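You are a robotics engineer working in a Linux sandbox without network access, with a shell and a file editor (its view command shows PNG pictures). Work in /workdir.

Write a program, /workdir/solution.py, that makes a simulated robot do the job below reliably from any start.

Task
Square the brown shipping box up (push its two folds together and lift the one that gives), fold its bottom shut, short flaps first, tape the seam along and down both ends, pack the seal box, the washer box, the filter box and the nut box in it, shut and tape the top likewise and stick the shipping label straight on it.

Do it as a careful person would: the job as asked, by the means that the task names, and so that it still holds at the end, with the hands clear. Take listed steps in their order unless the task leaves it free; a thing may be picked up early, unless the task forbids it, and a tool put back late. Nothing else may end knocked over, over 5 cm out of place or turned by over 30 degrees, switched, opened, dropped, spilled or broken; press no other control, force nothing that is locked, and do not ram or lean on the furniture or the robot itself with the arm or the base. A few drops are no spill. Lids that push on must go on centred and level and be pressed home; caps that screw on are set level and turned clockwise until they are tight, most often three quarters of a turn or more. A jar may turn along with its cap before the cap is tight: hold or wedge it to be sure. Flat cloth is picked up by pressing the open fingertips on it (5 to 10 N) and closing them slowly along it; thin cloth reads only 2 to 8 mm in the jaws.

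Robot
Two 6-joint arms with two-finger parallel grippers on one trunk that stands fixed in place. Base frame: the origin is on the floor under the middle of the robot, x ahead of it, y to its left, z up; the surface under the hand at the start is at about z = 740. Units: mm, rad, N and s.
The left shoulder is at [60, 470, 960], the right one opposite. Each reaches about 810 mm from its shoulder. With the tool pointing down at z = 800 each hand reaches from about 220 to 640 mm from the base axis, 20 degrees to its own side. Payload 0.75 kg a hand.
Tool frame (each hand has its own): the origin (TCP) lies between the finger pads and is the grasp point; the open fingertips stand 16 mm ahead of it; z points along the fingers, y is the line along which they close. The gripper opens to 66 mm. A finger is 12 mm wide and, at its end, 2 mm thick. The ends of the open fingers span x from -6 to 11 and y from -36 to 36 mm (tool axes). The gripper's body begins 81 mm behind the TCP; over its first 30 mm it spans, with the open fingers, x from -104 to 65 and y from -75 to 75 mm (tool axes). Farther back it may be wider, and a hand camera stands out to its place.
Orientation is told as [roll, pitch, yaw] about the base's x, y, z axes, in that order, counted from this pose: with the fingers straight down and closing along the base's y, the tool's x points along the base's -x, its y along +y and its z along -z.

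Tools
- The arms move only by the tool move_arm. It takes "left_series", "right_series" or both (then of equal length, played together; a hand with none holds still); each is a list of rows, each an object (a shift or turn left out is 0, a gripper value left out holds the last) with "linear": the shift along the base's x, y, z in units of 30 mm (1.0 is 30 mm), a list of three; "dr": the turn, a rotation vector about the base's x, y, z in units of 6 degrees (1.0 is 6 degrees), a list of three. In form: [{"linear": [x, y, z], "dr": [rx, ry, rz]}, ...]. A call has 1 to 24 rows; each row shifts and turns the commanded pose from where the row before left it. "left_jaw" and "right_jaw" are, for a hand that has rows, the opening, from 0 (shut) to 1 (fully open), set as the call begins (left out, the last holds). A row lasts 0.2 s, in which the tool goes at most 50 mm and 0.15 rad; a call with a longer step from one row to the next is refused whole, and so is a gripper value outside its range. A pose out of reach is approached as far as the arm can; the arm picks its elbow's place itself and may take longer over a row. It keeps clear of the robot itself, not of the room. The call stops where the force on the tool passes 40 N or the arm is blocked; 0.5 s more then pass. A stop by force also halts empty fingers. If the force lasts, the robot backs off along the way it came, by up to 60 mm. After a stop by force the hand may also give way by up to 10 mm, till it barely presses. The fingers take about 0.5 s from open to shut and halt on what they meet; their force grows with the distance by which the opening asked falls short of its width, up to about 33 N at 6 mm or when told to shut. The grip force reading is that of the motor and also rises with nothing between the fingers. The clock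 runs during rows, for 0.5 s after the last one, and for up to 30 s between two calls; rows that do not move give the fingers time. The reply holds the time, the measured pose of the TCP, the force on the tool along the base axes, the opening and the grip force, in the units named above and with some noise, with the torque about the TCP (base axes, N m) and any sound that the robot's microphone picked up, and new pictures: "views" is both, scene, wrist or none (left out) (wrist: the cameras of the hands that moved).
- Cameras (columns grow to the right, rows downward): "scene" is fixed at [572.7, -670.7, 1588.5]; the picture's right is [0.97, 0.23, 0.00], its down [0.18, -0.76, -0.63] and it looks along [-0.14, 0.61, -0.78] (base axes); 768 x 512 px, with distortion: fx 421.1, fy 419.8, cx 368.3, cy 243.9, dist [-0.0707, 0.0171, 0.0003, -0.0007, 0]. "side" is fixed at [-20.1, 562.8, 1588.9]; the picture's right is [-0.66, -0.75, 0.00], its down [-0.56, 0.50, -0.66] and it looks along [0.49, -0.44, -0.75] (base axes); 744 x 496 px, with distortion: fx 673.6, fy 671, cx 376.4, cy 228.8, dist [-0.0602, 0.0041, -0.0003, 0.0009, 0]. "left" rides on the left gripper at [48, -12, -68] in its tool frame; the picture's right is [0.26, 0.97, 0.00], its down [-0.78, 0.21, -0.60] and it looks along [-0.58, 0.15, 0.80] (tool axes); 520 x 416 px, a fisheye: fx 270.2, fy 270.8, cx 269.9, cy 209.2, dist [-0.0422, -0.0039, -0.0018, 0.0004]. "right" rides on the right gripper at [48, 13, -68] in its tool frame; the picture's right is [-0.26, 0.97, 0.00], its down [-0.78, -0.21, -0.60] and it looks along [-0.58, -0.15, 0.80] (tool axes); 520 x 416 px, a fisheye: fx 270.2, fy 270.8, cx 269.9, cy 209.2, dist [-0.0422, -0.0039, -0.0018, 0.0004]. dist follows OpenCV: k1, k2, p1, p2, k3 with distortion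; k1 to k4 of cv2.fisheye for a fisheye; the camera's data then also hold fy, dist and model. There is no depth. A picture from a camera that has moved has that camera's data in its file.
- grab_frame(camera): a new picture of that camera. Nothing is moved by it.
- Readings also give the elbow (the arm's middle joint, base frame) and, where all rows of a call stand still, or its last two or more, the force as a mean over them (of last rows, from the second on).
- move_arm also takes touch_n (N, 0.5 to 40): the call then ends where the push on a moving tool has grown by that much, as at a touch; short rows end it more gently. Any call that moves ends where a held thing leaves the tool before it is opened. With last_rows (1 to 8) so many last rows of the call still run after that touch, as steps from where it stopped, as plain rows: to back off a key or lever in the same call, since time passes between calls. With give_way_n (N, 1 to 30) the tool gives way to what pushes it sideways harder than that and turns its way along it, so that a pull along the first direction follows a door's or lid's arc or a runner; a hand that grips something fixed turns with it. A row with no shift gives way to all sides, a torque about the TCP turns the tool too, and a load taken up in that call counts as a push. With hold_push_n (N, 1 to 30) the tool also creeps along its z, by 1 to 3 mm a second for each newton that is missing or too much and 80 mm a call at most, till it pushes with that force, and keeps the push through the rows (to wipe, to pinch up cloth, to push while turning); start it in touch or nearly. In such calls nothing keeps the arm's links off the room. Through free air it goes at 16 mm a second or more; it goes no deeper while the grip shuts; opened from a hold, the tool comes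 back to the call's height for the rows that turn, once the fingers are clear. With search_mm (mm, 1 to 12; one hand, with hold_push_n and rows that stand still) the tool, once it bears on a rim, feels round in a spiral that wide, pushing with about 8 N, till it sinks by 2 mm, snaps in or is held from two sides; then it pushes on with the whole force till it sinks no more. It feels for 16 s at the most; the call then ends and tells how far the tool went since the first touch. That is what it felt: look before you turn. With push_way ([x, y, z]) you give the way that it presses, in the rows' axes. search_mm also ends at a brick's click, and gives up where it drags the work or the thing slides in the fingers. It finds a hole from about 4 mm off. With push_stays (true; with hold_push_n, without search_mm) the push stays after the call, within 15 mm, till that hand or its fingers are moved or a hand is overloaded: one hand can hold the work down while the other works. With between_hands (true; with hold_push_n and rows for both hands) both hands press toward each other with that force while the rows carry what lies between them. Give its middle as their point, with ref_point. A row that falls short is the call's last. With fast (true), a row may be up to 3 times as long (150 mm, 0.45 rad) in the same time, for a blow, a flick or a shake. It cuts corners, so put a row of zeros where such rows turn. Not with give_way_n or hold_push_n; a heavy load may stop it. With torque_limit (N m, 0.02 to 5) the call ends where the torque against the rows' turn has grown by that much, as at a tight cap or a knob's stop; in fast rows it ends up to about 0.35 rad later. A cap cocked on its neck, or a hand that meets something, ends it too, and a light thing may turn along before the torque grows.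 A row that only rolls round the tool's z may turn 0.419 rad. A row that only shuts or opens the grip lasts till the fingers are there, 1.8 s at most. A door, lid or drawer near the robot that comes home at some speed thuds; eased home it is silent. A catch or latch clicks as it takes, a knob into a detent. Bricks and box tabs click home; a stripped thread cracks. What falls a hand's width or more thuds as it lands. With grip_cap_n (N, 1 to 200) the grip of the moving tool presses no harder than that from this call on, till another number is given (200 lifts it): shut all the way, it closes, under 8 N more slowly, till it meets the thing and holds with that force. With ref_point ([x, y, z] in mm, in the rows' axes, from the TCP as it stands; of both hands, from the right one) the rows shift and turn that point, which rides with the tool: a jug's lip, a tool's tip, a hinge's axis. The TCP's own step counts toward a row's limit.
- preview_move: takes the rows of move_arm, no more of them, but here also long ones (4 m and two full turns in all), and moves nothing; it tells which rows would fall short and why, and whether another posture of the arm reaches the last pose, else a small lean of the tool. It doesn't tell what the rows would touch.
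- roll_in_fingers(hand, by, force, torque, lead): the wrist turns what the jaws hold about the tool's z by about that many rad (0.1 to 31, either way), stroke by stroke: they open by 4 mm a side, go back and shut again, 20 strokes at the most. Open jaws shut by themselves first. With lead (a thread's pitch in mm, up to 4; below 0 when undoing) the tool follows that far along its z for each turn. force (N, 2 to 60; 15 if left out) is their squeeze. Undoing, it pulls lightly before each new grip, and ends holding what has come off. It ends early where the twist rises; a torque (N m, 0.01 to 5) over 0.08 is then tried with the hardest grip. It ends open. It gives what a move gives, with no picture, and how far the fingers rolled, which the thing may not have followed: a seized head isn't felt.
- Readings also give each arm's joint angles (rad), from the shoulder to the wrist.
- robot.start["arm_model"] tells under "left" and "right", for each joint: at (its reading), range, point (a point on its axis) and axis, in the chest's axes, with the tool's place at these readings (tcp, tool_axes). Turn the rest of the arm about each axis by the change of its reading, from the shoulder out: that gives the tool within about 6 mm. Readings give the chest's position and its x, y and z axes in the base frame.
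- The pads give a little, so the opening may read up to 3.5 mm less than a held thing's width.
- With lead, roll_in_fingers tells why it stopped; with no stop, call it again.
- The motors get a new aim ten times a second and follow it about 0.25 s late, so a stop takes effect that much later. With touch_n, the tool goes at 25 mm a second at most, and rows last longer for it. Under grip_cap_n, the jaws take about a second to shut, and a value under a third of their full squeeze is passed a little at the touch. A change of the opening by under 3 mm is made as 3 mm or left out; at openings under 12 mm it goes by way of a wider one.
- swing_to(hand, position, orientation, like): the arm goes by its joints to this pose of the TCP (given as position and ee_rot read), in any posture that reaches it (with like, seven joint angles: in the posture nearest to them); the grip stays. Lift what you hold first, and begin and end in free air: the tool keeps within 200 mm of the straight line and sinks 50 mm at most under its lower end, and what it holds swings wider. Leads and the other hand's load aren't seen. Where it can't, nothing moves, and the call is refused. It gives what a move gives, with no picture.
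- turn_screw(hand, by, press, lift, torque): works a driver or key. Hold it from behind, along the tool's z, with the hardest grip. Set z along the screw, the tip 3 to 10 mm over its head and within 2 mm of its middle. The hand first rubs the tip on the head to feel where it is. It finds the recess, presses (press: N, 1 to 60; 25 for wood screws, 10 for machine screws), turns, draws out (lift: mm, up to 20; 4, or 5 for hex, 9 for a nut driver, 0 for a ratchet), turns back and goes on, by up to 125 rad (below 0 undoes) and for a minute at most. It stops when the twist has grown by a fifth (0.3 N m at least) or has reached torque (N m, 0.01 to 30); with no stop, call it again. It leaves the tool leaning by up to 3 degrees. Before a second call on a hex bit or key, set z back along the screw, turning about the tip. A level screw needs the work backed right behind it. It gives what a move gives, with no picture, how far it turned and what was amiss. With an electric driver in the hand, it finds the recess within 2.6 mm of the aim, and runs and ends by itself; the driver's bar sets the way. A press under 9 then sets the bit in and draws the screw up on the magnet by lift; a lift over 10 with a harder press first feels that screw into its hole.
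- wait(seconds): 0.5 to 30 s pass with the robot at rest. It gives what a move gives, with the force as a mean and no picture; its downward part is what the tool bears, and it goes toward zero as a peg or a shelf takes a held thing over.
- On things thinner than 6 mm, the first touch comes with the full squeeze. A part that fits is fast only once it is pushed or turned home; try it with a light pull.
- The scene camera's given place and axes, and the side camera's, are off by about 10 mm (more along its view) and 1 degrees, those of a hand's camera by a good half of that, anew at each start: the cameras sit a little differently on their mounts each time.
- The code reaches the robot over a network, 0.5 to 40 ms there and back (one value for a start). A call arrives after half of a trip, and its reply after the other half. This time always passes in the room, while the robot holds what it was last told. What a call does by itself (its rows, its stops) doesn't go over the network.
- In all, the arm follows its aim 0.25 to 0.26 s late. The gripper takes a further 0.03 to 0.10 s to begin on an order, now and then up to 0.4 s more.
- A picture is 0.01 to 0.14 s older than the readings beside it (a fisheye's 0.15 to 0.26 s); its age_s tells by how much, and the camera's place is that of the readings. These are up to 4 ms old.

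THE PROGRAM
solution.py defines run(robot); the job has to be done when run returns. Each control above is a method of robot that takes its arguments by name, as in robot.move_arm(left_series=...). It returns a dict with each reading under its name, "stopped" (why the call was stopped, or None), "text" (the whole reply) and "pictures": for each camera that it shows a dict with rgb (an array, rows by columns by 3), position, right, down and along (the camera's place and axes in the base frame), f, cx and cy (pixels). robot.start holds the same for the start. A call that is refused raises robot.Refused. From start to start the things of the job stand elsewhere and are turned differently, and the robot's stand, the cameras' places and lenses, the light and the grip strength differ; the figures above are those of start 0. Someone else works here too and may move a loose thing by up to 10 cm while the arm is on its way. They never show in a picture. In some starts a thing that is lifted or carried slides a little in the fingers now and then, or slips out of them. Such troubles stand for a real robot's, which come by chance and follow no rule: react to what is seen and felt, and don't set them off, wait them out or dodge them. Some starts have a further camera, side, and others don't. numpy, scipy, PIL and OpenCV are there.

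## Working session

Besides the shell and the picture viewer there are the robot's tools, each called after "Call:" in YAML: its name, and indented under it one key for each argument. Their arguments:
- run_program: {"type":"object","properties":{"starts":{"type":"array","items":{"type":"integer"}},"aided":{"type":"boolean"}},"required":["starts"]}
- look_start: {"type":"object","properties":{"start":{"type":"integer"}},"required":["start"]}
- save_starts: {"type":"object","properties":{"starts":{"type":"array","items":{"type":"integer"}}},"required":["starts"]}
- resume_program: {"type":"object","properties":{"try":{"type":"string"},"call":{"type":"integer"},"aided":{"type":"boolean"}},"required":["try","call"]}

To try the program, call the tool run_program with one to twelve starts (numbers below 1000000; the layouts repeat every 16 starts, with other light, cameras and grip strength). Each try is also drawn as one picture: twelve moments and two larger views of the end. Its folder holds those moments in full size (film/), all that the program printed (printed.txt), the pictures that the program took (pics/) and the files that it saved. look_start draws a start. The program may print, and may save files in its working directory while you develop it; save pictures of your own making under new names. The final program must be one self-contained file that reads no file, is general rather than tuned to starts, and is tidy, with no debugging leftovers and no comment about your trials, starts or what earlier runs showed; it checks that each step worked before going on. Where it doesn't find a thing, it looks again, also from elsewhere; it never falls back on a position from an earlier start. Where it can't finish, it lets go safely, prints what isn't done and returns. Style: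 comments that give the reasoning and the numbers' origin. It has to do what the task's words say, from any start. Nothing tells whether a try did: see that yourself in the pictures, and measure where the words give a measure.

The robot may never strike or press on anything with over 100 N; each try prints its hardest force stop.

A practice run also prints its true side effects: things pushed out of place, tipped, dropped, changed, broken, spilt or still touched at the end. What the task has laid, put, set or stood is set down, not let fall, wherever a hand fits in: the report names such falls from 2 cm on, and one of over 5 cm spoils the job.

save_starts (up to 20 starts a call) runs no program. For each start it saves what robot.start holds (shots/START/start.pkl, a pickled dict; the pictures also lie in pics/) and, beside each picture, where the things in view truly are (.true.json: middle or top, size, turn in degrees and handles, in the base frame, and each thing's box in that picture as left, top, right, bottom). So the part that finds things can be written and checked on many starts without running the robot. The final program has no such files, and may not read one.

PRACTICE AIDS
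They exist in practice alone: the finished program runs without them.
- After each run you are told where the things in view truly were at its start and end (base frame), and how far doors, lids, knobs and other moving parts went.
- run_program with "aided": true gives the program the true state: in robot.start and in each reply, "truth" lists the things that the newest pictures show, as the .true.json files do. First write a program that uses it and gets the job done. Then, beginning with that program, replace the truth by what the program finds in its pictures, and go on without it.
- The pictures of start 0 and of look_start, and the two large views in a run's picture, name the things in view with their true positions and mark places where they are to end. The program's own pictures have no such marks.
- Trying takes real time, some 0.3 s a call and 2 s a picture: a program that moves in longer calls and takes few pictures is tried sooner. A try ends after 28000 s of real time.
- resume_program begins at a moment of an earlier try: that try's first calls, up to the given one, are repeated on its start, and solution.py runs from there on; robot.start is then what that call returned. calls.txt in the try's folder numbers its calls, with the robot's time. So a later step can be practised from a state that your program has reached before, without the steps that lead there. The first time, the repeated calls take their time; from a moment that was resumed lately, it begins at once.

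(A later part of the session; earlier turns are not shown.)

View /workdir/tmp/v0.png

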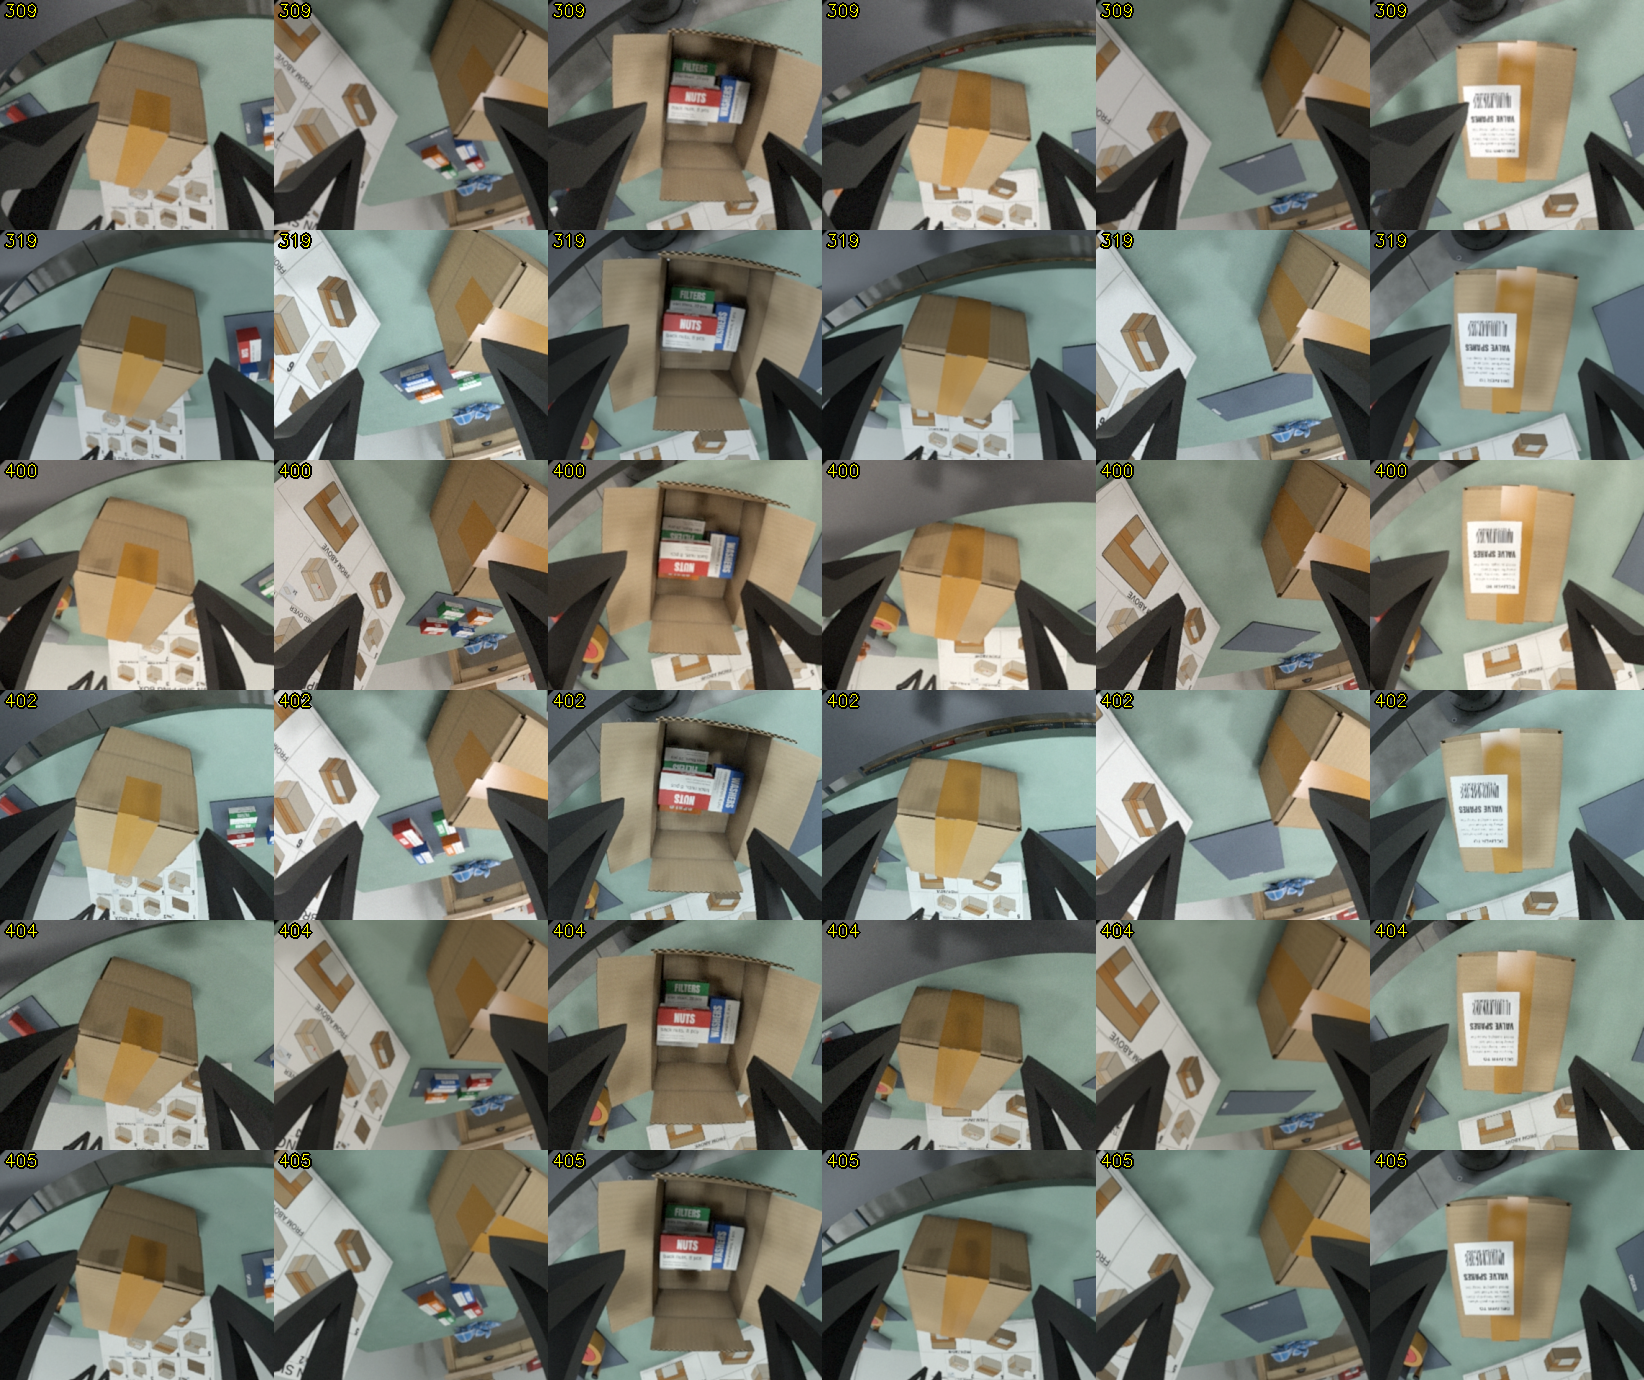

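View /workdir/tmp/v6.png

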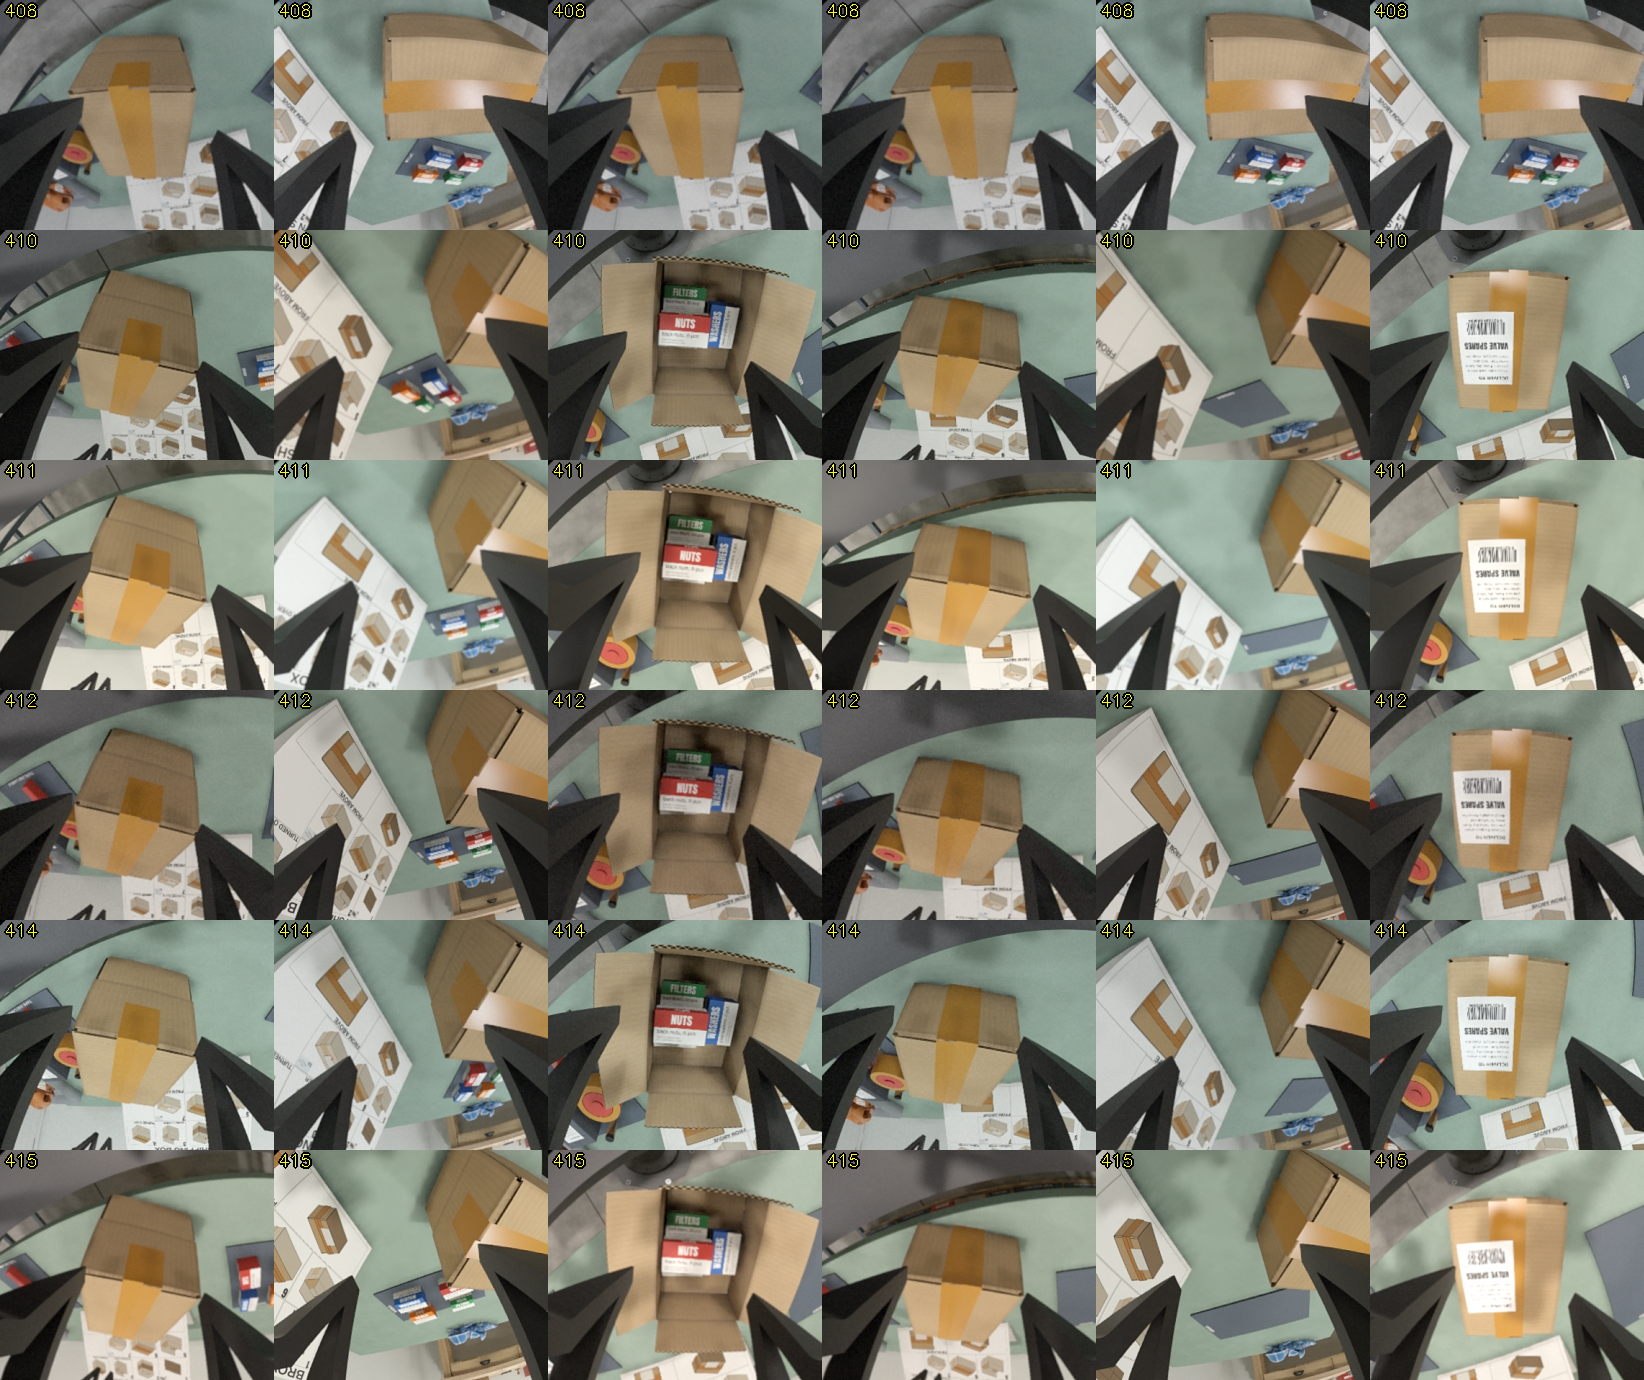

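View /workdir/tmp/v.png

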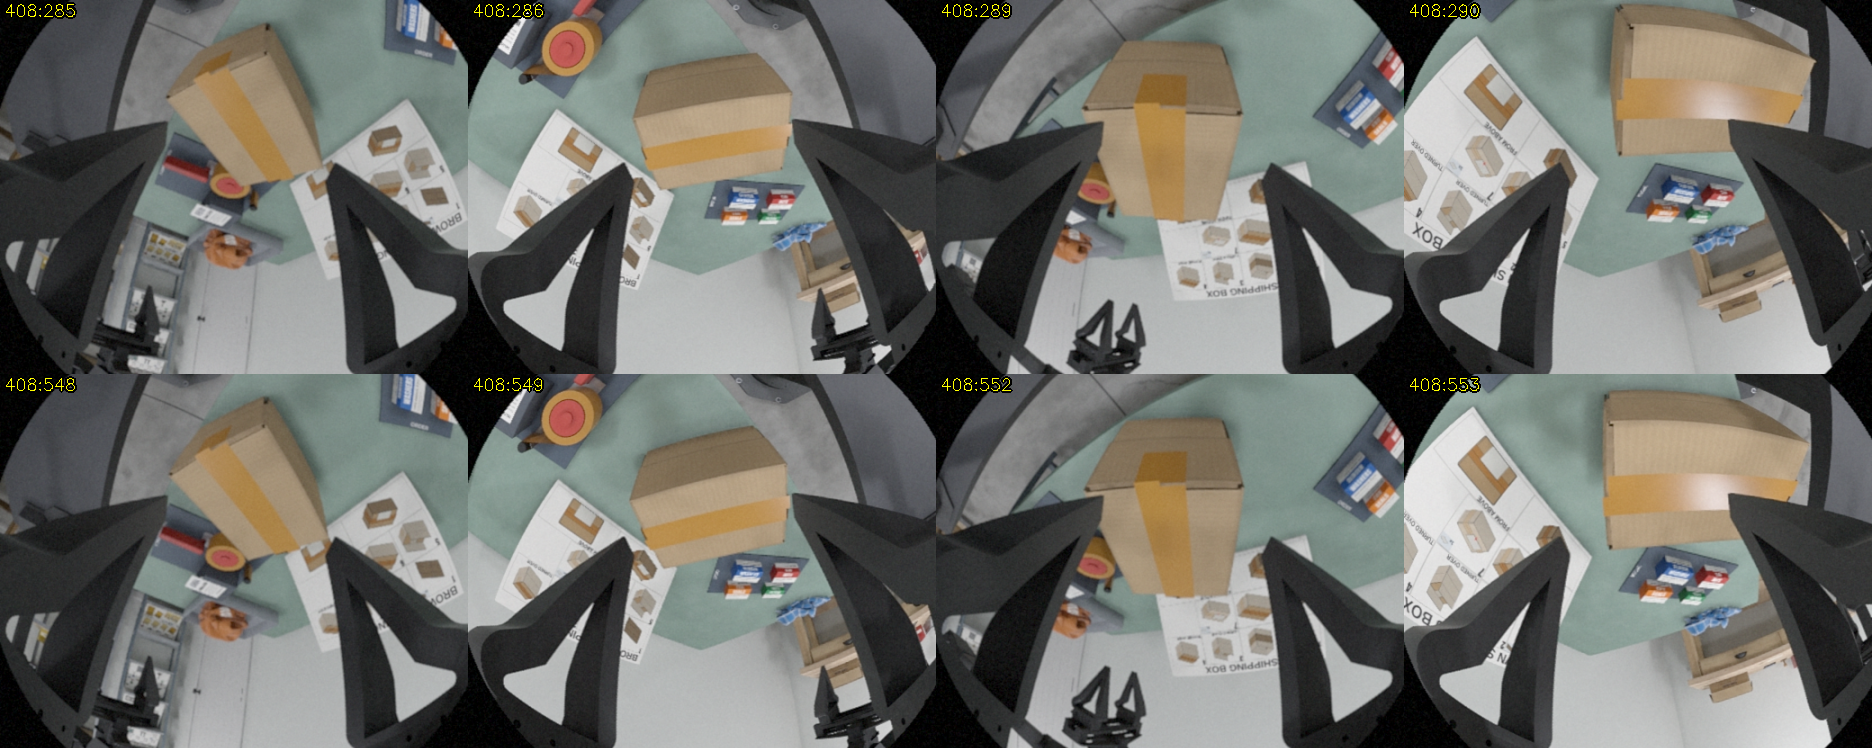

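```bash
cd /workdir && cat src/taping.py
```

```text
from closing import *

# ---- Taping ----

# The hand on the front of the handle, in the gun's axes; farther back the gun's weight would twist it more.
GUN_GRIP = Pose([-190, 33.5, -3], tool_axes(heading(0, 52), -Y))
# The flaps' angles when they are held shut, and when the long ones have sprung back.
SHUT, SPRUNG = [90, 90, 90, 90], [90, 90, 52, 52]


def gun_at(x, z, tilt, y=0.0):
    """The gun in the top's axes with its roller across the seam; at tilt 0 the handle stands straight up."""
    ahead = heading(0, 90 - tilt)
    return Pose([x, y, z], np.column_stack([ahead, np.cross(-Y, ahead), -Y]))


def hover(top, x, y=0.0):
    """The gun upright and so high that its roller clears the label feeder as it swings to or from its mat."""
    return top @ gun_at(x, TABLE + 235 - top.p[2], 0, y)


def straddle(z, x=-82.0):
    """Open fingertips on both long flaps, astride the seam at the left end."""
    return tip_pose(vec(x, 0, z + 2.7), hand_axes(0, 63), TIP)


def side_hold(z):
    """Shut fingertips on the far flap, clear of the tape's track."""
    return tip_pose(vec(-75, 60, z), hand_axes(-60, 48, -90), TIP)


def press_flaps(job):
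    """Presses both long flaps shut and measures the box again. Returns the left hand's aim."""
    rig, top = job.rig, job.box.top
    rig.travel(left=top @ straddle(95), jaws={'left': 66})
    rig.reach(left=top @ straddle(58))
    for z, force in ((25, 6), (0, 12)):
        rig.move(left=rig.loaded('left', top @ straddle(z), (-force * Z, TIP)), step=6)
    rig.note('held')
    hold = rig.aim['left']
    # The fingers lap the half open flaps by 12 mm, so in a box that is farther off than that one of them is in the gap.
    if np.any(np.greater(apart(see_box(job, SHUT, hands=['right']).top, top), (12, 4))):
        raise Snag('the box has moved under the fingers')
    return hold


def hold_flaps(job):
    for _ in range(4):
        with suppress(Snag):
            return press_flaps(job)
        see_box(job, SPRUNG)
        fold_flaps(job)
    raise Trouble('the long flaps could not be held shut')


def gun_way(gun, grip):
    """From high up to just above the grip. Straight ahead of the shoulder the wrist would pass through its
    stretched posture on the way down, so for a gun that lies there the way begins farther left."""
    aside = max(0, -375 - gun.p[1]) * Y
    return [(gun @ grip).shifted(shift) for shift in (aside + 150 * Z, aside + 55 * Z, 55 * Z)]


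def holds_gun(rig):
    """The handle is 21 mm thick, and reads more where it has twisted between the pads."""
    return 15 < rig.width('right') < 40 and rig.reply['right_grip_force'] > 15


def grasp_gun(job):
    rig, way = job.rig, gun_way(job.gun, GUN_GRIP)
    rig.travel(right=way[0])
    rig.reach(right=way[1:], step=20)
    fit, gun = fit_gun(rig.look('right'), job.gun)
    rig.seen('the tape gun', None, fit)
    if fit.quality < 0.45 or apart(gun, job.gun)[0] > 15:
        raise Snag('the tape gun is not where it was')
    job.gun, grip = gun, gun @ GUN_GRIP
    rig.reach(right=grip.shifted(35 * Z), jaws={'right': 55})
    rig.reach(right=grip, step=10)
    rig.move(jaws={'right': 0}, rest=4, grip_cap_n=200)
    if job.idle and (job.home is None or apart(gun, job.idle)[0] > 25):
        # Where someone else has put the gun is where it belongs from then on.
        job.home = gun
    job.idle = None
    rig.move(right=way[-1], step=12)
    if not holds_gun(rig):
        raise Snag('the tape gun is not between the fingers')
    rig.move(right=way[1::-1], step=20)


def leave_gun(job):
    rig = job.rig
    rig.anchor('right')
    rig.move(jaws={'right': 50}, rest=3)
    rig.move(right=gun_way(job.gun, GUN_GRIP)[::-1], step=20)


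def take_gun(job):
    for _ in range(5):
        job.gun = see_gun(job.rig, job.gun, 300)
        try:
            return grasp_gun(job)
        except Snag:
            if holds_gun(job.rig):
                return
            leave_gun(job)
    raise Trouble('the tape gun could not be taken')


def see_grip(rig, grip, hands):
    """The hand's pose in the axes of the gun that it holds, or None if the gun's outline is not found. Its weight turns
    the gun between the pads by up to 15 degrees, and by more if it also slides out towards the fingertips."""
    views = rig.look(*hands)
    handle = rig.pose('right') @ grip.inv() @ Pose(GUN_GRIP.p)
    shape = rigid([(p - GUN_GRIP.p, yaw, half) for p, yaw, half in GUN + [TAPE_RUN]], handle)
    sags = ((0, 0), (0, -7), (0, 7), (0, 14), (8, 10), (8, 19), (15, 15), (15, 24), (22, 20), (22, 28))
    paints = [view.warm() for view in views]
    fit = best_of(Fit(views, paints, shape, [0, 0, -slide, 0, droop, 0], [5, 1, 5, 2, 8, 1.5]) for slide, droop in sags)
    rig.seen('the grip', views, fit)
    return Pose(GUN_GRIP.p) @ adjusted(handle, fit.x).inv() @ rig.pose('right') if fit.found >= 5 + 10 * len(views) else None


class Stroke:
    """Leads the gun's roller over the box while the left hand is sent to `hold`. The soft arm trails by up to two
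    centimetres under the tape's pull, so the readings are used to keep the roller on the seam."""

    def __init__(self, job, grip, hold):
        self.rig, self.top, self.grip, self.hold, self.aside = job.rig, job.box.top, grip, hold, 0.0

    def roller(self):
        return self.top.inv() @ (self.rig.pose('right') @ self.grip.inv()).p

    def hand_at(self, x, z, tilt):
        """Where the arm is too short, the handle is slewed about the roller, which gains 6 mm a degree."""
        gun = gun_at(x, z, tilt, self.aside)
        return first_in_reach('right', [self.top @ gun.turned(turn(Z, slew) @ turn(X, slew / 2), gun.p) @ self.grip
                                        for slew in np.arange(0, 7, 0.5)])

    def roll(self, *points, step=6):
        """Through points of x, z and tilt in the top's axes; they lie inside the box by as much as the arm gives."""
        for point in points:
            # With the tape stuck on, a stop by force must not end the stroke.
            with suppress(Snag):
                if apart(self.rig.aim['left'], self.hold)[0] > 3:
                    self.rig.move(left=self.hold, step=6)
                self.rig.move(right=self.hand_at(*point), step=step)
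            self.rig.gunlog(self.top, self.grip)
            if not holds_gun(self.rig):
                raise Snag('the tape gun has left the fingers')
            self.aside = np.clip(self.aside + 0.4 * (2 - self.roller()[1]), -15, 15)


def up_right_end(stroke):
    """The roller starts 57 mm down the wall. The tape takes under 2 to 3 N, and the arm gives 8 mm a newton this way,
    so the roller is sent deep into the box. It catches on the edge unless it is led well over it."""
    stroke.rig.reach(right=stroke.hand_at(148, -57, 0))
    stroke.roll((110, -57, 0), (78, -57, 0), (76, -35, 0), (78, -10, 0), (100, 12, 0))
    for more in range(5):
        stroke.roll((92 - 4 * more, 18 + 3 * more, 5))
        if stroke.roller()[0] < 100:
            return
    raise Snag('the roller does not get over the edge')


def along_seam(stroke):
    """Halfway along, the tape holds the flaps, and the left hand gets out of its track."""
    rig, top = stroke.rig, stroke.top
    stroke.roll((80, -3, 10))
    stroke.aside -= 3
    stroke.roll((40, -6, 15), (-10, -6, 20))
    rig.move(left=top @ straddle(25, -95), step=8)
    rig.anchor('left')
    rig.move(left=top @ side_hold(30), jaws={'left': 0})
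    rig.reach(left=top @ side_hold(15))
    stroke.hold = rig.loaded('left', top @ side_hold(0), (-9 * Z, TIP))
    # The more the gun leans, the more the tape's drag lifts the roller.
    stroke.roll((-50, -11, 25), (-95, -16, 32), (-125, -15, 42))


def down_left_end(stroke):
    """Past the edge the roller hangs free, and is brought to the very top of the wall before it presses on it. The gun
    leans far enough to keep its blade off the wall, and cuts the tape as it is drawn off and stood up again."""
    stroke.aside = 2.0
    stroke.roll((-143, 2, 59))
    stroke.aside = 2.0
    with suppress(Snag):
        stroke.rig.reach(right=stroke.hand_at(-143, -3, 59), step=6)
    stroke.roll((-115, -3, 59))
    # Pressing this way twists the handle in the fingers, so it is no harder than it takes to hear the tape come off.
    for x in (-95, -87, -79, -71):
        stroke.roll((x, 1, 59))
        if stroke.roller()[2] > 9:
            raise Snag('the roller is not on the end wall')
        stroke.roll((x + 2, -22, 59))
        if stroke.rig.heard('rip'):
            break
    stroke.roll((x + 5, -48, 59))
    stroke.roll((-150, -50, 45))
    stroke.roll((-155, -20, 35), (-150, 30, 30), (-140, 75, 20), step=15)


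def lay_tape(job, grip, hold):
    rig, top, stroke = job.rig, job.box.top, Stroke(job, grip, hold)
    try:
        up_right_end(stroke)
        along_seam(stroke)
        down_left_end(stroke)
        rig.move(right=top @ gun_at(-60, 75, 10, -60) @ grip, left=top @ side_hold(80).shifted(vec(-20, 40, 0)), step=20)
    except Snag:
        rig.rise(rig.aim['right'].p[2] + 75 - stroke.roller()[2], 'right')
        rig.rise(top.p[2] + 100, 'left')


def landing_way(gun, grip):
    """At a dip under 35 degrees the gripper would touch the table; a gun that hangs lower turns back as it lands."""
    grip = grip.turned(turn(Y, max(0, 35 + np.degrees(np.arcsin(grip.R[2, 2])))), grip @ TIP)
    return gun_way(gun, grip) + [(gun @ grip).shifted(2 * Z)]


def return_gun(job, grip):
    """From anywhere at the height of `hover` back to where the gun was first taken. The arm cannot fold much closer
    than to a gun whose roller lies at x = 550."""
    rig, job.gun = job.rig, job.home.shifted(np.clip(555 - job.home.p[0], 0, 15) * X)
    rig.travel(right=landing_way(job.gun, grip)[0])
    way = landing_way(job.gun, see_grip(rig, grip, ['right']) or grip)
    rig.reach(right=way[1:3], step=20)
    rig.reach(right=way[3], step=8)
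    leave_gun(job)


def stow_gun(job):
    """Sees to it that the gun lies in its place, whatever has become of it."""
    rig = job.rig
    for _ in range(4):
        try:
            if holds_gun(rig):
                rig.rise(TABLE + 235, 'right')
                return_gun(job, GUN_GRIP)
            job.gun = see_gun(rig, job.gun, 300)
            distance, angle = apart(job.gun, job.home or job.gun)
            if job.idle or distance < 32 and angle < 12:
                job.idle = job.idle or job.gun
                return
            take_gun(job)
        except Snag:
            rig.anchor('right')
    raise Trouble('the tape gun could not be put back')


def tape_track(view, stations, across):
    """For each station, how far beside it the tape's middle runs; nan where there is no tape. The tape is 48 mm wide
    and more orange than the board on both sides of it."""
    offsets = np.arange(-66, 67, 2.0)
    tint = sample(view.red - view.blue, view.project(stations[:, None] + offsets[:, None] * across))
    middles = np.arange(-30, 31, 2.0)
    away = offsets[:, None] - middles
    band, left, right = (part / part.sum(0) for part in (np.abs(away) < 23, np.abs(away + 31) < 6, np.abs(away - 31) < 6))
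    contrast = tint @ band - np.maximum(tint @ left, tint @ right)
    return np.where(contrast.max(1) > 0.1, middles[contrast.argmax(1)], np.nan)


def taped(views, top, stations):
    """For each station on the seam's line, whether a picture shows tape that laps it by 8 mm a side."""
    return np.any([np.abs(tape_track(view, top @ stations, top.R[:, 1])) <= 16 for view in views], 0)


SEAM = np.arange(-100, 101, 20.0)[:, None] * X


def tape_missing(job):
    """The number of places without tape, of eleven on the seam and five on the upper 42 mm of each end."""
    rig, top = job.rig, see_box(job, SHUT, SPRUNG).top
    views = rig.views
    rig.travel(left=vantage('left', top @ vec(-HALF_L, 0, -30), 240, -32, 64),
               right=top @ Pose([185, -30, 90], hand_axes(120, 64)))
    found = [taped(views + rig.look(*HANDS), top, SEAM)]
    for hand, view in zip(HANDS, rig.views):
        found.append(taped([view], top, -SIDE[hand] * HALF_L * X - np.arange(14, 43, 7.0)[:, None] * Z))
    rig.note('tape', *[''.join('#' if v else '-' for v in f) for f in found])
    return int(np.sum(~np.concatenate(found)))


def bring_gun(job):
    """To the box's right end; returns the grip. A gun that has slid until the pads hold less than half of its 33 mm
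    high handle would not stand the stroke, and is put down and taken afresh."""
    rig, top = job.rig, job.box.top
    for _ in range(3):
        take_gun(job)
        rig.travel(right=[hover(top, 160) @ GUN_GRIP, top @ gun_at(160, -20, 0) @ GUN_GRIP])
        grip = see_grip(rig, GUN_GRIP, HANDS)
        if grip and grip.p[2] < 11:
            rig.anchor('right')
            return grip
        rig.travel(right=hover(top, 160) @ GUN_GRIP)
        if holds_gun(rig):
            return_gun(job, grip or GUN_GRIP)
    raise Snag('the tape gun does not stay in the fingers')


def run_tape(job):
    hold = hold_flaps(job)
    grip = bring_gun(job)
    job.rig.griplog(grip)
    lay_tape(job, grip, hold)
    if holds_gun(job.rig):
        job.rig.travel(right=hover(job.box.top, 140, -100) @ grip)
        return_gun(job, grip)


def tape_seam(job):
    """A strip that has run off the seam or broken off is gone over with another."""
    for allowed in (0, 0, 2, 2):
        with suppress(Snag):
            run_tape(job)
        stow_gun(job)
        if tape_missing(job) <= allowed:
            return
    raise Trouble('the tape does not cover the seam and its ends')
```

```bash
cd /workdir && sed -n 280,294p runs/108_start408/calls.txt | cut -c1-420; cat tmp/rp.py
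```

```text
280 407.5 s wait
281 407.5 s grab_frame
282 408.7 s move_arm
283 411.6 s move_arm
284 412.6 s wait
285 412.6 s grab_frame
286 412.6 s grab_frame
287 414.3 s move_arm
288 415.3 s wait
289 415.3 s grab_frame
290 415.4 s grab_frame
291 416.7 s move_arm
292 417.6 s move_arm
293 419.6 s move_arm
294 420.5 s move_arm
"""replays the pictures of an unaided run through the program's own calibration"""
import sys
sys.path.insert(0,'/workdir/tmp')
from proof import *
from main import *
import seeing
def pic_of(f):
    pic=json.load(open(f[:-4]+'.json')); pic['rgb']=cv2.imread(f)[...,::-1].copy(); return pic
def readings(f):
    hand='left' if 'left' in os.path.basename(f) else 'right'
    H=Camera(pic_of(f)).pose@MOUNT[hand].inv()
    q=joints_for(hand,H,1)[0]
    return hand,{hand+'_position':H.p,hand+'_ee_rot':Rotation.from_matrix(H.R@TOOL_DOWN.T).as_euler('xyz'),hand+'_joint angles':np.insert(q,2,0),hand+'_gripper_width':66}
class Mock:
    def __init__(s,run):
        s.G=grabs(run); s.k=0; s.r={'stopped':None,'text':'','t':0}; s.peek(); s.start=s.r
    def peek(s):
        s.r=dict(s.r)
        for j in (1,0):
            if j==0 or s.G[s.k+1][2]==s.G[s.k][2]+1: s.r.update(readings(s.G[s.k+j][1])[1])
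    def move_arm(s,**k): return s.r
    def wait(s,seconds): s.peek(); return s.r
    def grab_frame(s,camera):
        f=s.G[s.k][1]; s.k+=1; assert camera in os.path.basename(f),(camera,f); return {'pictures':{camera:pic_of(f)}}
class QRig(Rig):
    def note(s,*a): pass
    def seen(s,*a): pass
    def play(s,*a,**k): pass
def calibrated(run):
    run=glob.glob('/workdir/runs/'+run)[0]; m=Mock(run); rig=QRig(m)
    assert calibrate(rig,find_flat_box(rig)) is not None
    return rig
def look_of(rig,call,hands):
    m=rig.robot; m.k=[c for t,f,c in m.G].index(call); return rig.look(*hands)
```

```bash
cd /workdir && cat src/motion.py && cat src/boxwork.py
```

```text
from contextlib import suppress
from shapes import *

# ---- Moving the arms ----

HANDS = ('left', 'right')
# How far each joint trails its command through friction (rad).
PLAY = vec(0.004, 0.010, 0.010, 0.003, 0.004, 0.003)
# The joints' stiffness (N m/rad), from how far each gives under a known load.
STIFFNESS = vec(80, 175, 220, 35, 150, 10)
# The middle of the fingertips, which stand 16 mm ahead of the TCP.
TIP = vec(2, 0, 16)
# Where each hand's camera is meant to sit, from the robot's description.
MOUNT = {hand: Pose([47.6, -12.5 * s, -68.5], Rotation.from_matrix(np.column_stack(
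    [[0.255 * s, 0.967, 0], [-0.776, 0.205 * s, -0.596], [-0.577, 0.151 * s, 0.803]])).as_matrix())
    for hand, s in SIDE.items()}


def capped(v, limit):
    return v * min(1.0, limit / (np.linalg.norm(v) + 1e-9))


def tip_pose(point, R, local=(3, 0, 16)):
    return Pose(np.asarray(point, float) - R @ vec(*local), R)


def nudged(hand, pose, q, change):
    """The pose after a small change of the joint angles q."""
    shift = jacobian(hand, q) @ change
    return Pose(pose.p + 1000 * shift[:3], from_rotvec(shift[3:]) @ pose.R)


class Snag(Exception):
    """A move that was stopped by a force or a lost grip, or that did not have its effect. Each one is reported,
    also where the step is then done again."""

    def __init__(self, why):
        super().__init__(why)
        print('Snag: %s.' % why)


class Rig:
    """The robot, commanded by poses. move_arm takes steps, so `aim` keeps where each hand is meant to be; `anchor`
    sets it to where the hand is, whereby the next move also makes up for the arm's sag."""

    def __init__(self, robot):
        self.robot = robot
        self.reply = robot.start
        self.offsets = {h: np.zeros(6) for h in HANDS}
        self.mount = dict(MOUNT)
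        self.slack = (10.0, 3.0)
        self.cast = {h: np.zeros(2) for h in HANDS}
        self.aim = {h: self.pose(h) for h in HANDS}
        self.lead = {h: np.zeros(6) for h in HANDS}
        self.views = []

    def pose(self, hand):
        R = Rotation.from_euler('xyz', self.reply[hand + '_ee_rot']).as_matrix() @ TOOL_DOWN
        return nudged(hand, Pose(self.reply[hand + '_position'], R), self.joints(hand), self.offsets[hand])

    def width(self, hand):
        return self.reply[hand + '_gripper_width']

    def heard(self, sound):
        return any(line.startswith('heard') and sound in line for line in self.reply['text'].splitlines())

    def joints(self, hand):
        return np.delete(self.reply[hand + '_joint angles'], 2)

    def solve(self, hand, pose):
        return joints_for(hand, pose, np.sign(self.joints(hand)[4]))[0]

    def loaded(self, hand, pose, *loads):
        """What to command for the soft arm to stand at `pose` while it exerts (force, point of the tool) pairs."""
        q = self.solve(hand, pose)
        at, axes, points = forward(hand, q)
        torque = sum(np.cross(axes, at @ point - points) @ force / 1000 for force, point in loads)
        bent = forward(hand, q + torque / STIFFNESS)[0]
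        return Pose(pose.p + bent.p - at.p, bent.R)

    def anchor(self, *hands):
        for hand in hands:
            self.aim[hand] = self.pose(hand)

    def _rows(self, hand, path):
        def command(pose, q, lead):
            return nudged(hand, pose, q, PLAY * lead - self.offsets[hand])

        q, lead = self.solve(hand, self.aim[hand]), self.lead[hand]
        at, rows = command(self.aim[hand], q, lead), []
        for pose in path:
            q_next = self.solve(hand, pose)
            lead, q = np.clip(lead + wrap(q_next - q) / 0.003, -1, 1), q_next
            to = command(pose, q, lead)
            step, spin = to.p - at.p, rotvec(to.R @ at.R.T)
            # A row may go 50 mm and 0.15 rad, and is given in units of 30 mm and 6 degrees.
            step *= min(1, 49.5 / (np.linalg.norm(step) + 1e-9))
            spin *= min(1, 0.149 / (np.linalg.norm(spin) + 1e-9))
            rows.append({'linear': (step / 30).tolist(), 'dr': (np.degrees(spin) / 6).tolist()})
            at = Pose(at.p + step, from_rotvec(spin) @ at.R)
        self.aim[hand], self.lead[hand] = path[-1], lead
        return rows

    def play(self, paths, jaws=None, **options):
        """Runs lists of poses, one a row, in calls of 24 rows at most."""
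        count = max(len(p) for p in paths.values())
        paths = {h: list(p) + [p[-1]] * (count - len(p)) for h, p in paths.items()}
        for first in range(0, count, 24):
            args = dict(options)
            for hand, path in paths.items():
                args[hand + '_series'] = self._rows(hand, path[first:first + 24])
                if jaws and hand in jaws:
                    args[hand + '_jaw'] = float(np.clip(jaws[hand] / 66, 0, 1))
            self.reply = self.robot.move_arm(**args)
            if self.reply['stopped']:
                # A stop also ends whatever press the other hand was keeping up.
                self.lead = {h: np.zeros(6) for h in HANDS}
                self.anchor(*HANDS)
                raise Snag(self.reply['stopped'])
            short = [h for h in paths if any(key.startswith(h + ' hand') and 'reach' in key for key in self.reply)]
            self.anchor(*short)

    def move(self, left=None, right=None, step=30.0, jaws=None, rest=0, **options):
        """Straight moves through the given poses (one or a list a hand), both hands in step."""
        ways = {h: ([w] if isinstance(w, Pose) else list(w)) for h, w in zip(HANDS, (left, right)) if w is not None}
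        for h in (jaws or {}):
            ways.setdefault(h, [self.aim[h]])
        paths = {h: [] for h in ways}
        at = {h: self.aim[h] for h in ways}
        for k in range(max(len(w) for w in ways.values())):
            to = {h: w[min(k, len(w) - 1)] for h, w in ways.items()}
            n = max(max(np.linalg.norm(to[h].p - at[h].p) / step,
                        np.linalg.norm(rotvec(to[h].R @ at[h].R.T)) / min(0.12, step / 150)) for h in ways)
            n = max(1, int(np.ceil(n - 1e-6)))
            for h in ways:
                paths[h] += [at[h].towards(to[h], (i + 1) / n) for i in range(n)]
            at = to
        for h in ways:
            paths[h] += [at[h]] * rest
        self.play(paths, jaws, **options)

    def travel(self, left=None, right=None, jaws=None, **options):
        """A move through free air with the joints turning evenly, which keeps the wrists from stretching straight."""
        ways = {h: ([w] if isinstance(w, Pose) else list(w)) for h, w in zip(HANDS, (left, right)) if w is not None}
        paths = {}
        for hand, way in ways.items():
            q = [self.solve(hand, pose) for pose in [self.aim[hand]] + way]
            path = []
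            for a, b in zip(q, q[1:]):
                fine = [forward(hand, a + (b - a) * s)[0] for s in np.linspace(0, 1, 9)]
                need = max(max(np.linalg.norm(v.p - u.p) / 42, np.linalg.norm(rotvec(v.R @ u.R.T)) / 0.13)
                           for u, v in zip(fine, fine[1:]))
                n = max(1, int(np.ceil(max(8 * need, np.abs(b - a).max() / 0.2))))
                path += [forward(hand, a + (b - a) * (i + 1) / n)[0] for i in range(n)]
            paths[hand] = path
        self.play(paths, jaws, **options)

    def rise(self, height, *hands):
        """Straight up, for those of the hands whose fingertips are lower."""
        low = {h: self.aim[h].shifted((height - self.aim[h].p[2]) * Z) for h in hands if self.aim[h].p[2] < height - 5}
        if low:
            with suppress(Snag):
                self.move(**low)

    def reach(self, left=None, right=None, within=2.5, **options):
        """A move through free air, made good from the readings until the hands stand where they should."""
        goals = {h: (w if isinstance(w, Pose) else w[-1]) for h, w in zip(HANDS, (left, right)) if w is not None}
        self.move(left, right, **options)
        for _ in range(3):
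            self.anchor(*goals)
            off = {h: g for h, g in goals.items() if np.linalg.norm(self.pose(h).p - g.p) > within
                   or np.linalg.norm(rotvec(self.pose(h).R @ g.R.T)) > within / 100}
            if not off:
                break
            self.move(**off, step=10)
        self.anchor(*goals)
        if any(np.linalg.norm(self.pose(h).p - g.p) > 15 for h, g in goals.items()):
            raise Snag('a hand does not get to its place')

    def wait(self, seconds):
        self.reply = self.robot.wait(seconds=seconds)

    def look(self, *hands):
        """Pictures from the hands' cameras. These are up to 0.26 s old, so the arms first rest for longer than that."""
        self.wait(0.5)
        views = [View(self.robot.grab_frame(camera=h)['pictures'][h], self.slack, self.cast[h]) for h in hands]
        for hand, view in zip(hands, views):
            view.pose = self.pose(hand) @ self.mount[hand]
        self.views = views
        return views

    def compliance(self, hand, pose, point=TIP):
        """How far (mm) a point of the tool gives for each newton on it."""
        at, axes, points = forward(hand, self.solve(hand, pose))
        J = np.cross(axes, at @ point - points).T
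        return J @ (J / STIFFNESS).T / 1000

    def push(self, paths, forces, limit=18.0, gain=0.6, step=8.0, every=2):
        """Leads the fingertips along paths against a load. The expected forces are fed forward, and what the
        tips still lag behind is turned into more force, up to `limit` newtons."""
        trim = {h: np.zeros(3) for h in paths}
        count = len(next(iter(paths.values())))
        for first in range(0, count, every):
            ways = {}
            for h in paths:
                ways[h] = []
                for pose, force in list(zip(paths[h], forces[h]))[first:first + every]:
                    ways[h].append(self.loaded(h, pose, (capped(force + trim[h], limit), TIP)))
            self.move(**ways, step=step)
            for h in paths:
                k = min(first + every, count) - 1
                lag = paths[h][k] @ TIP - self.pose(h) @ TIP
                # Joint friction takes up about 3 mm, which is no sign of a missing force.
                more = np.linalg.solve(self.compliance(h, paths[h][k]) + np.eye(3), lag)
                trim[h] = capped(forces[h][k] + trim[h] + gain * more, limit) - forces[h][k]
from motion import *


class Trouble(Exception):
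    """A step that cannot be finished."""


def hand_axes(azimuth, dip, roll=0.0):
    """Fingers along a heading; without roll they close level."""
    return tool_axes(heading(azimuth, dip), heading(azimuth + 90)) @ turn(Z, roll)


def azimuth_of(direction):
    return np.degrees(np.arctan2(direction[1], direction[0]))


def level(point, yaw):
    return Pose(point, turn(Z, yaw))


def touching(point, normal, R, width=0.0):
    """Tool pose whose fingertips, `width` apart, just touch the plane through `point` with this outward normal."""
    # A fingertip is 12 mm wide and 2 mm thick.
    reach = 6 * abs(R[:, 0] @ normal) + (2 + width / 2) * abs(R[:, 1] @ normal)
    return tip_pose(point + normal * reach, R, (2, 0, 16))


def apart(a, b):
    """Distance (mm) and angle (degrees) between two poses."""
    return np.linalg.norm(a.p - b.p), np.degrees(np.linalg.norm(rotvec(a.R @ b.R.T)))


def first_in_reach(hand, poses):
    """The first pose that leaves the arm 10 mm of reach and its joints 2 degrees, or else the last one."""
    for pose in poses:
        q, spare = joints_for(hand, pose)
        if spare > 10 and np.all(np.abs(q - (JOINT_HIGH + JOINT_LOW) / 2) < (JOINT_HIGH - JOINT_LOW) / 2 - 0.035):
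            break
    return pose


def park(rig, *hands):
    """Out of the other hand's way, higher than anything on the table."""
    for _ in range(3):
        with suppress(Snag):
            return rig.travel(**{h: Pose([320, 400 * SIDE[h], 1100], hand_axes(-20 * SIDE[h], 75)) for h in hands})


def withdraw(rig, height):
    """After a snag: lets go of what the fingers may hold, and takes both hands straight up."""
    rig.anchor(*HANDS)
    for _ in range(3):
        with suppress(Snag):
            rig.move(jaws={h: max(rig.width(h) + 8, 20) for h in HANDS}, rest=2, grip_cap_n=200)
            rig.move(**{h: rig.aim[h] @ Pose(-15 * Z) for h in HANDS}, step=10)
            rig.rise(height, *HANDS)
            return
```

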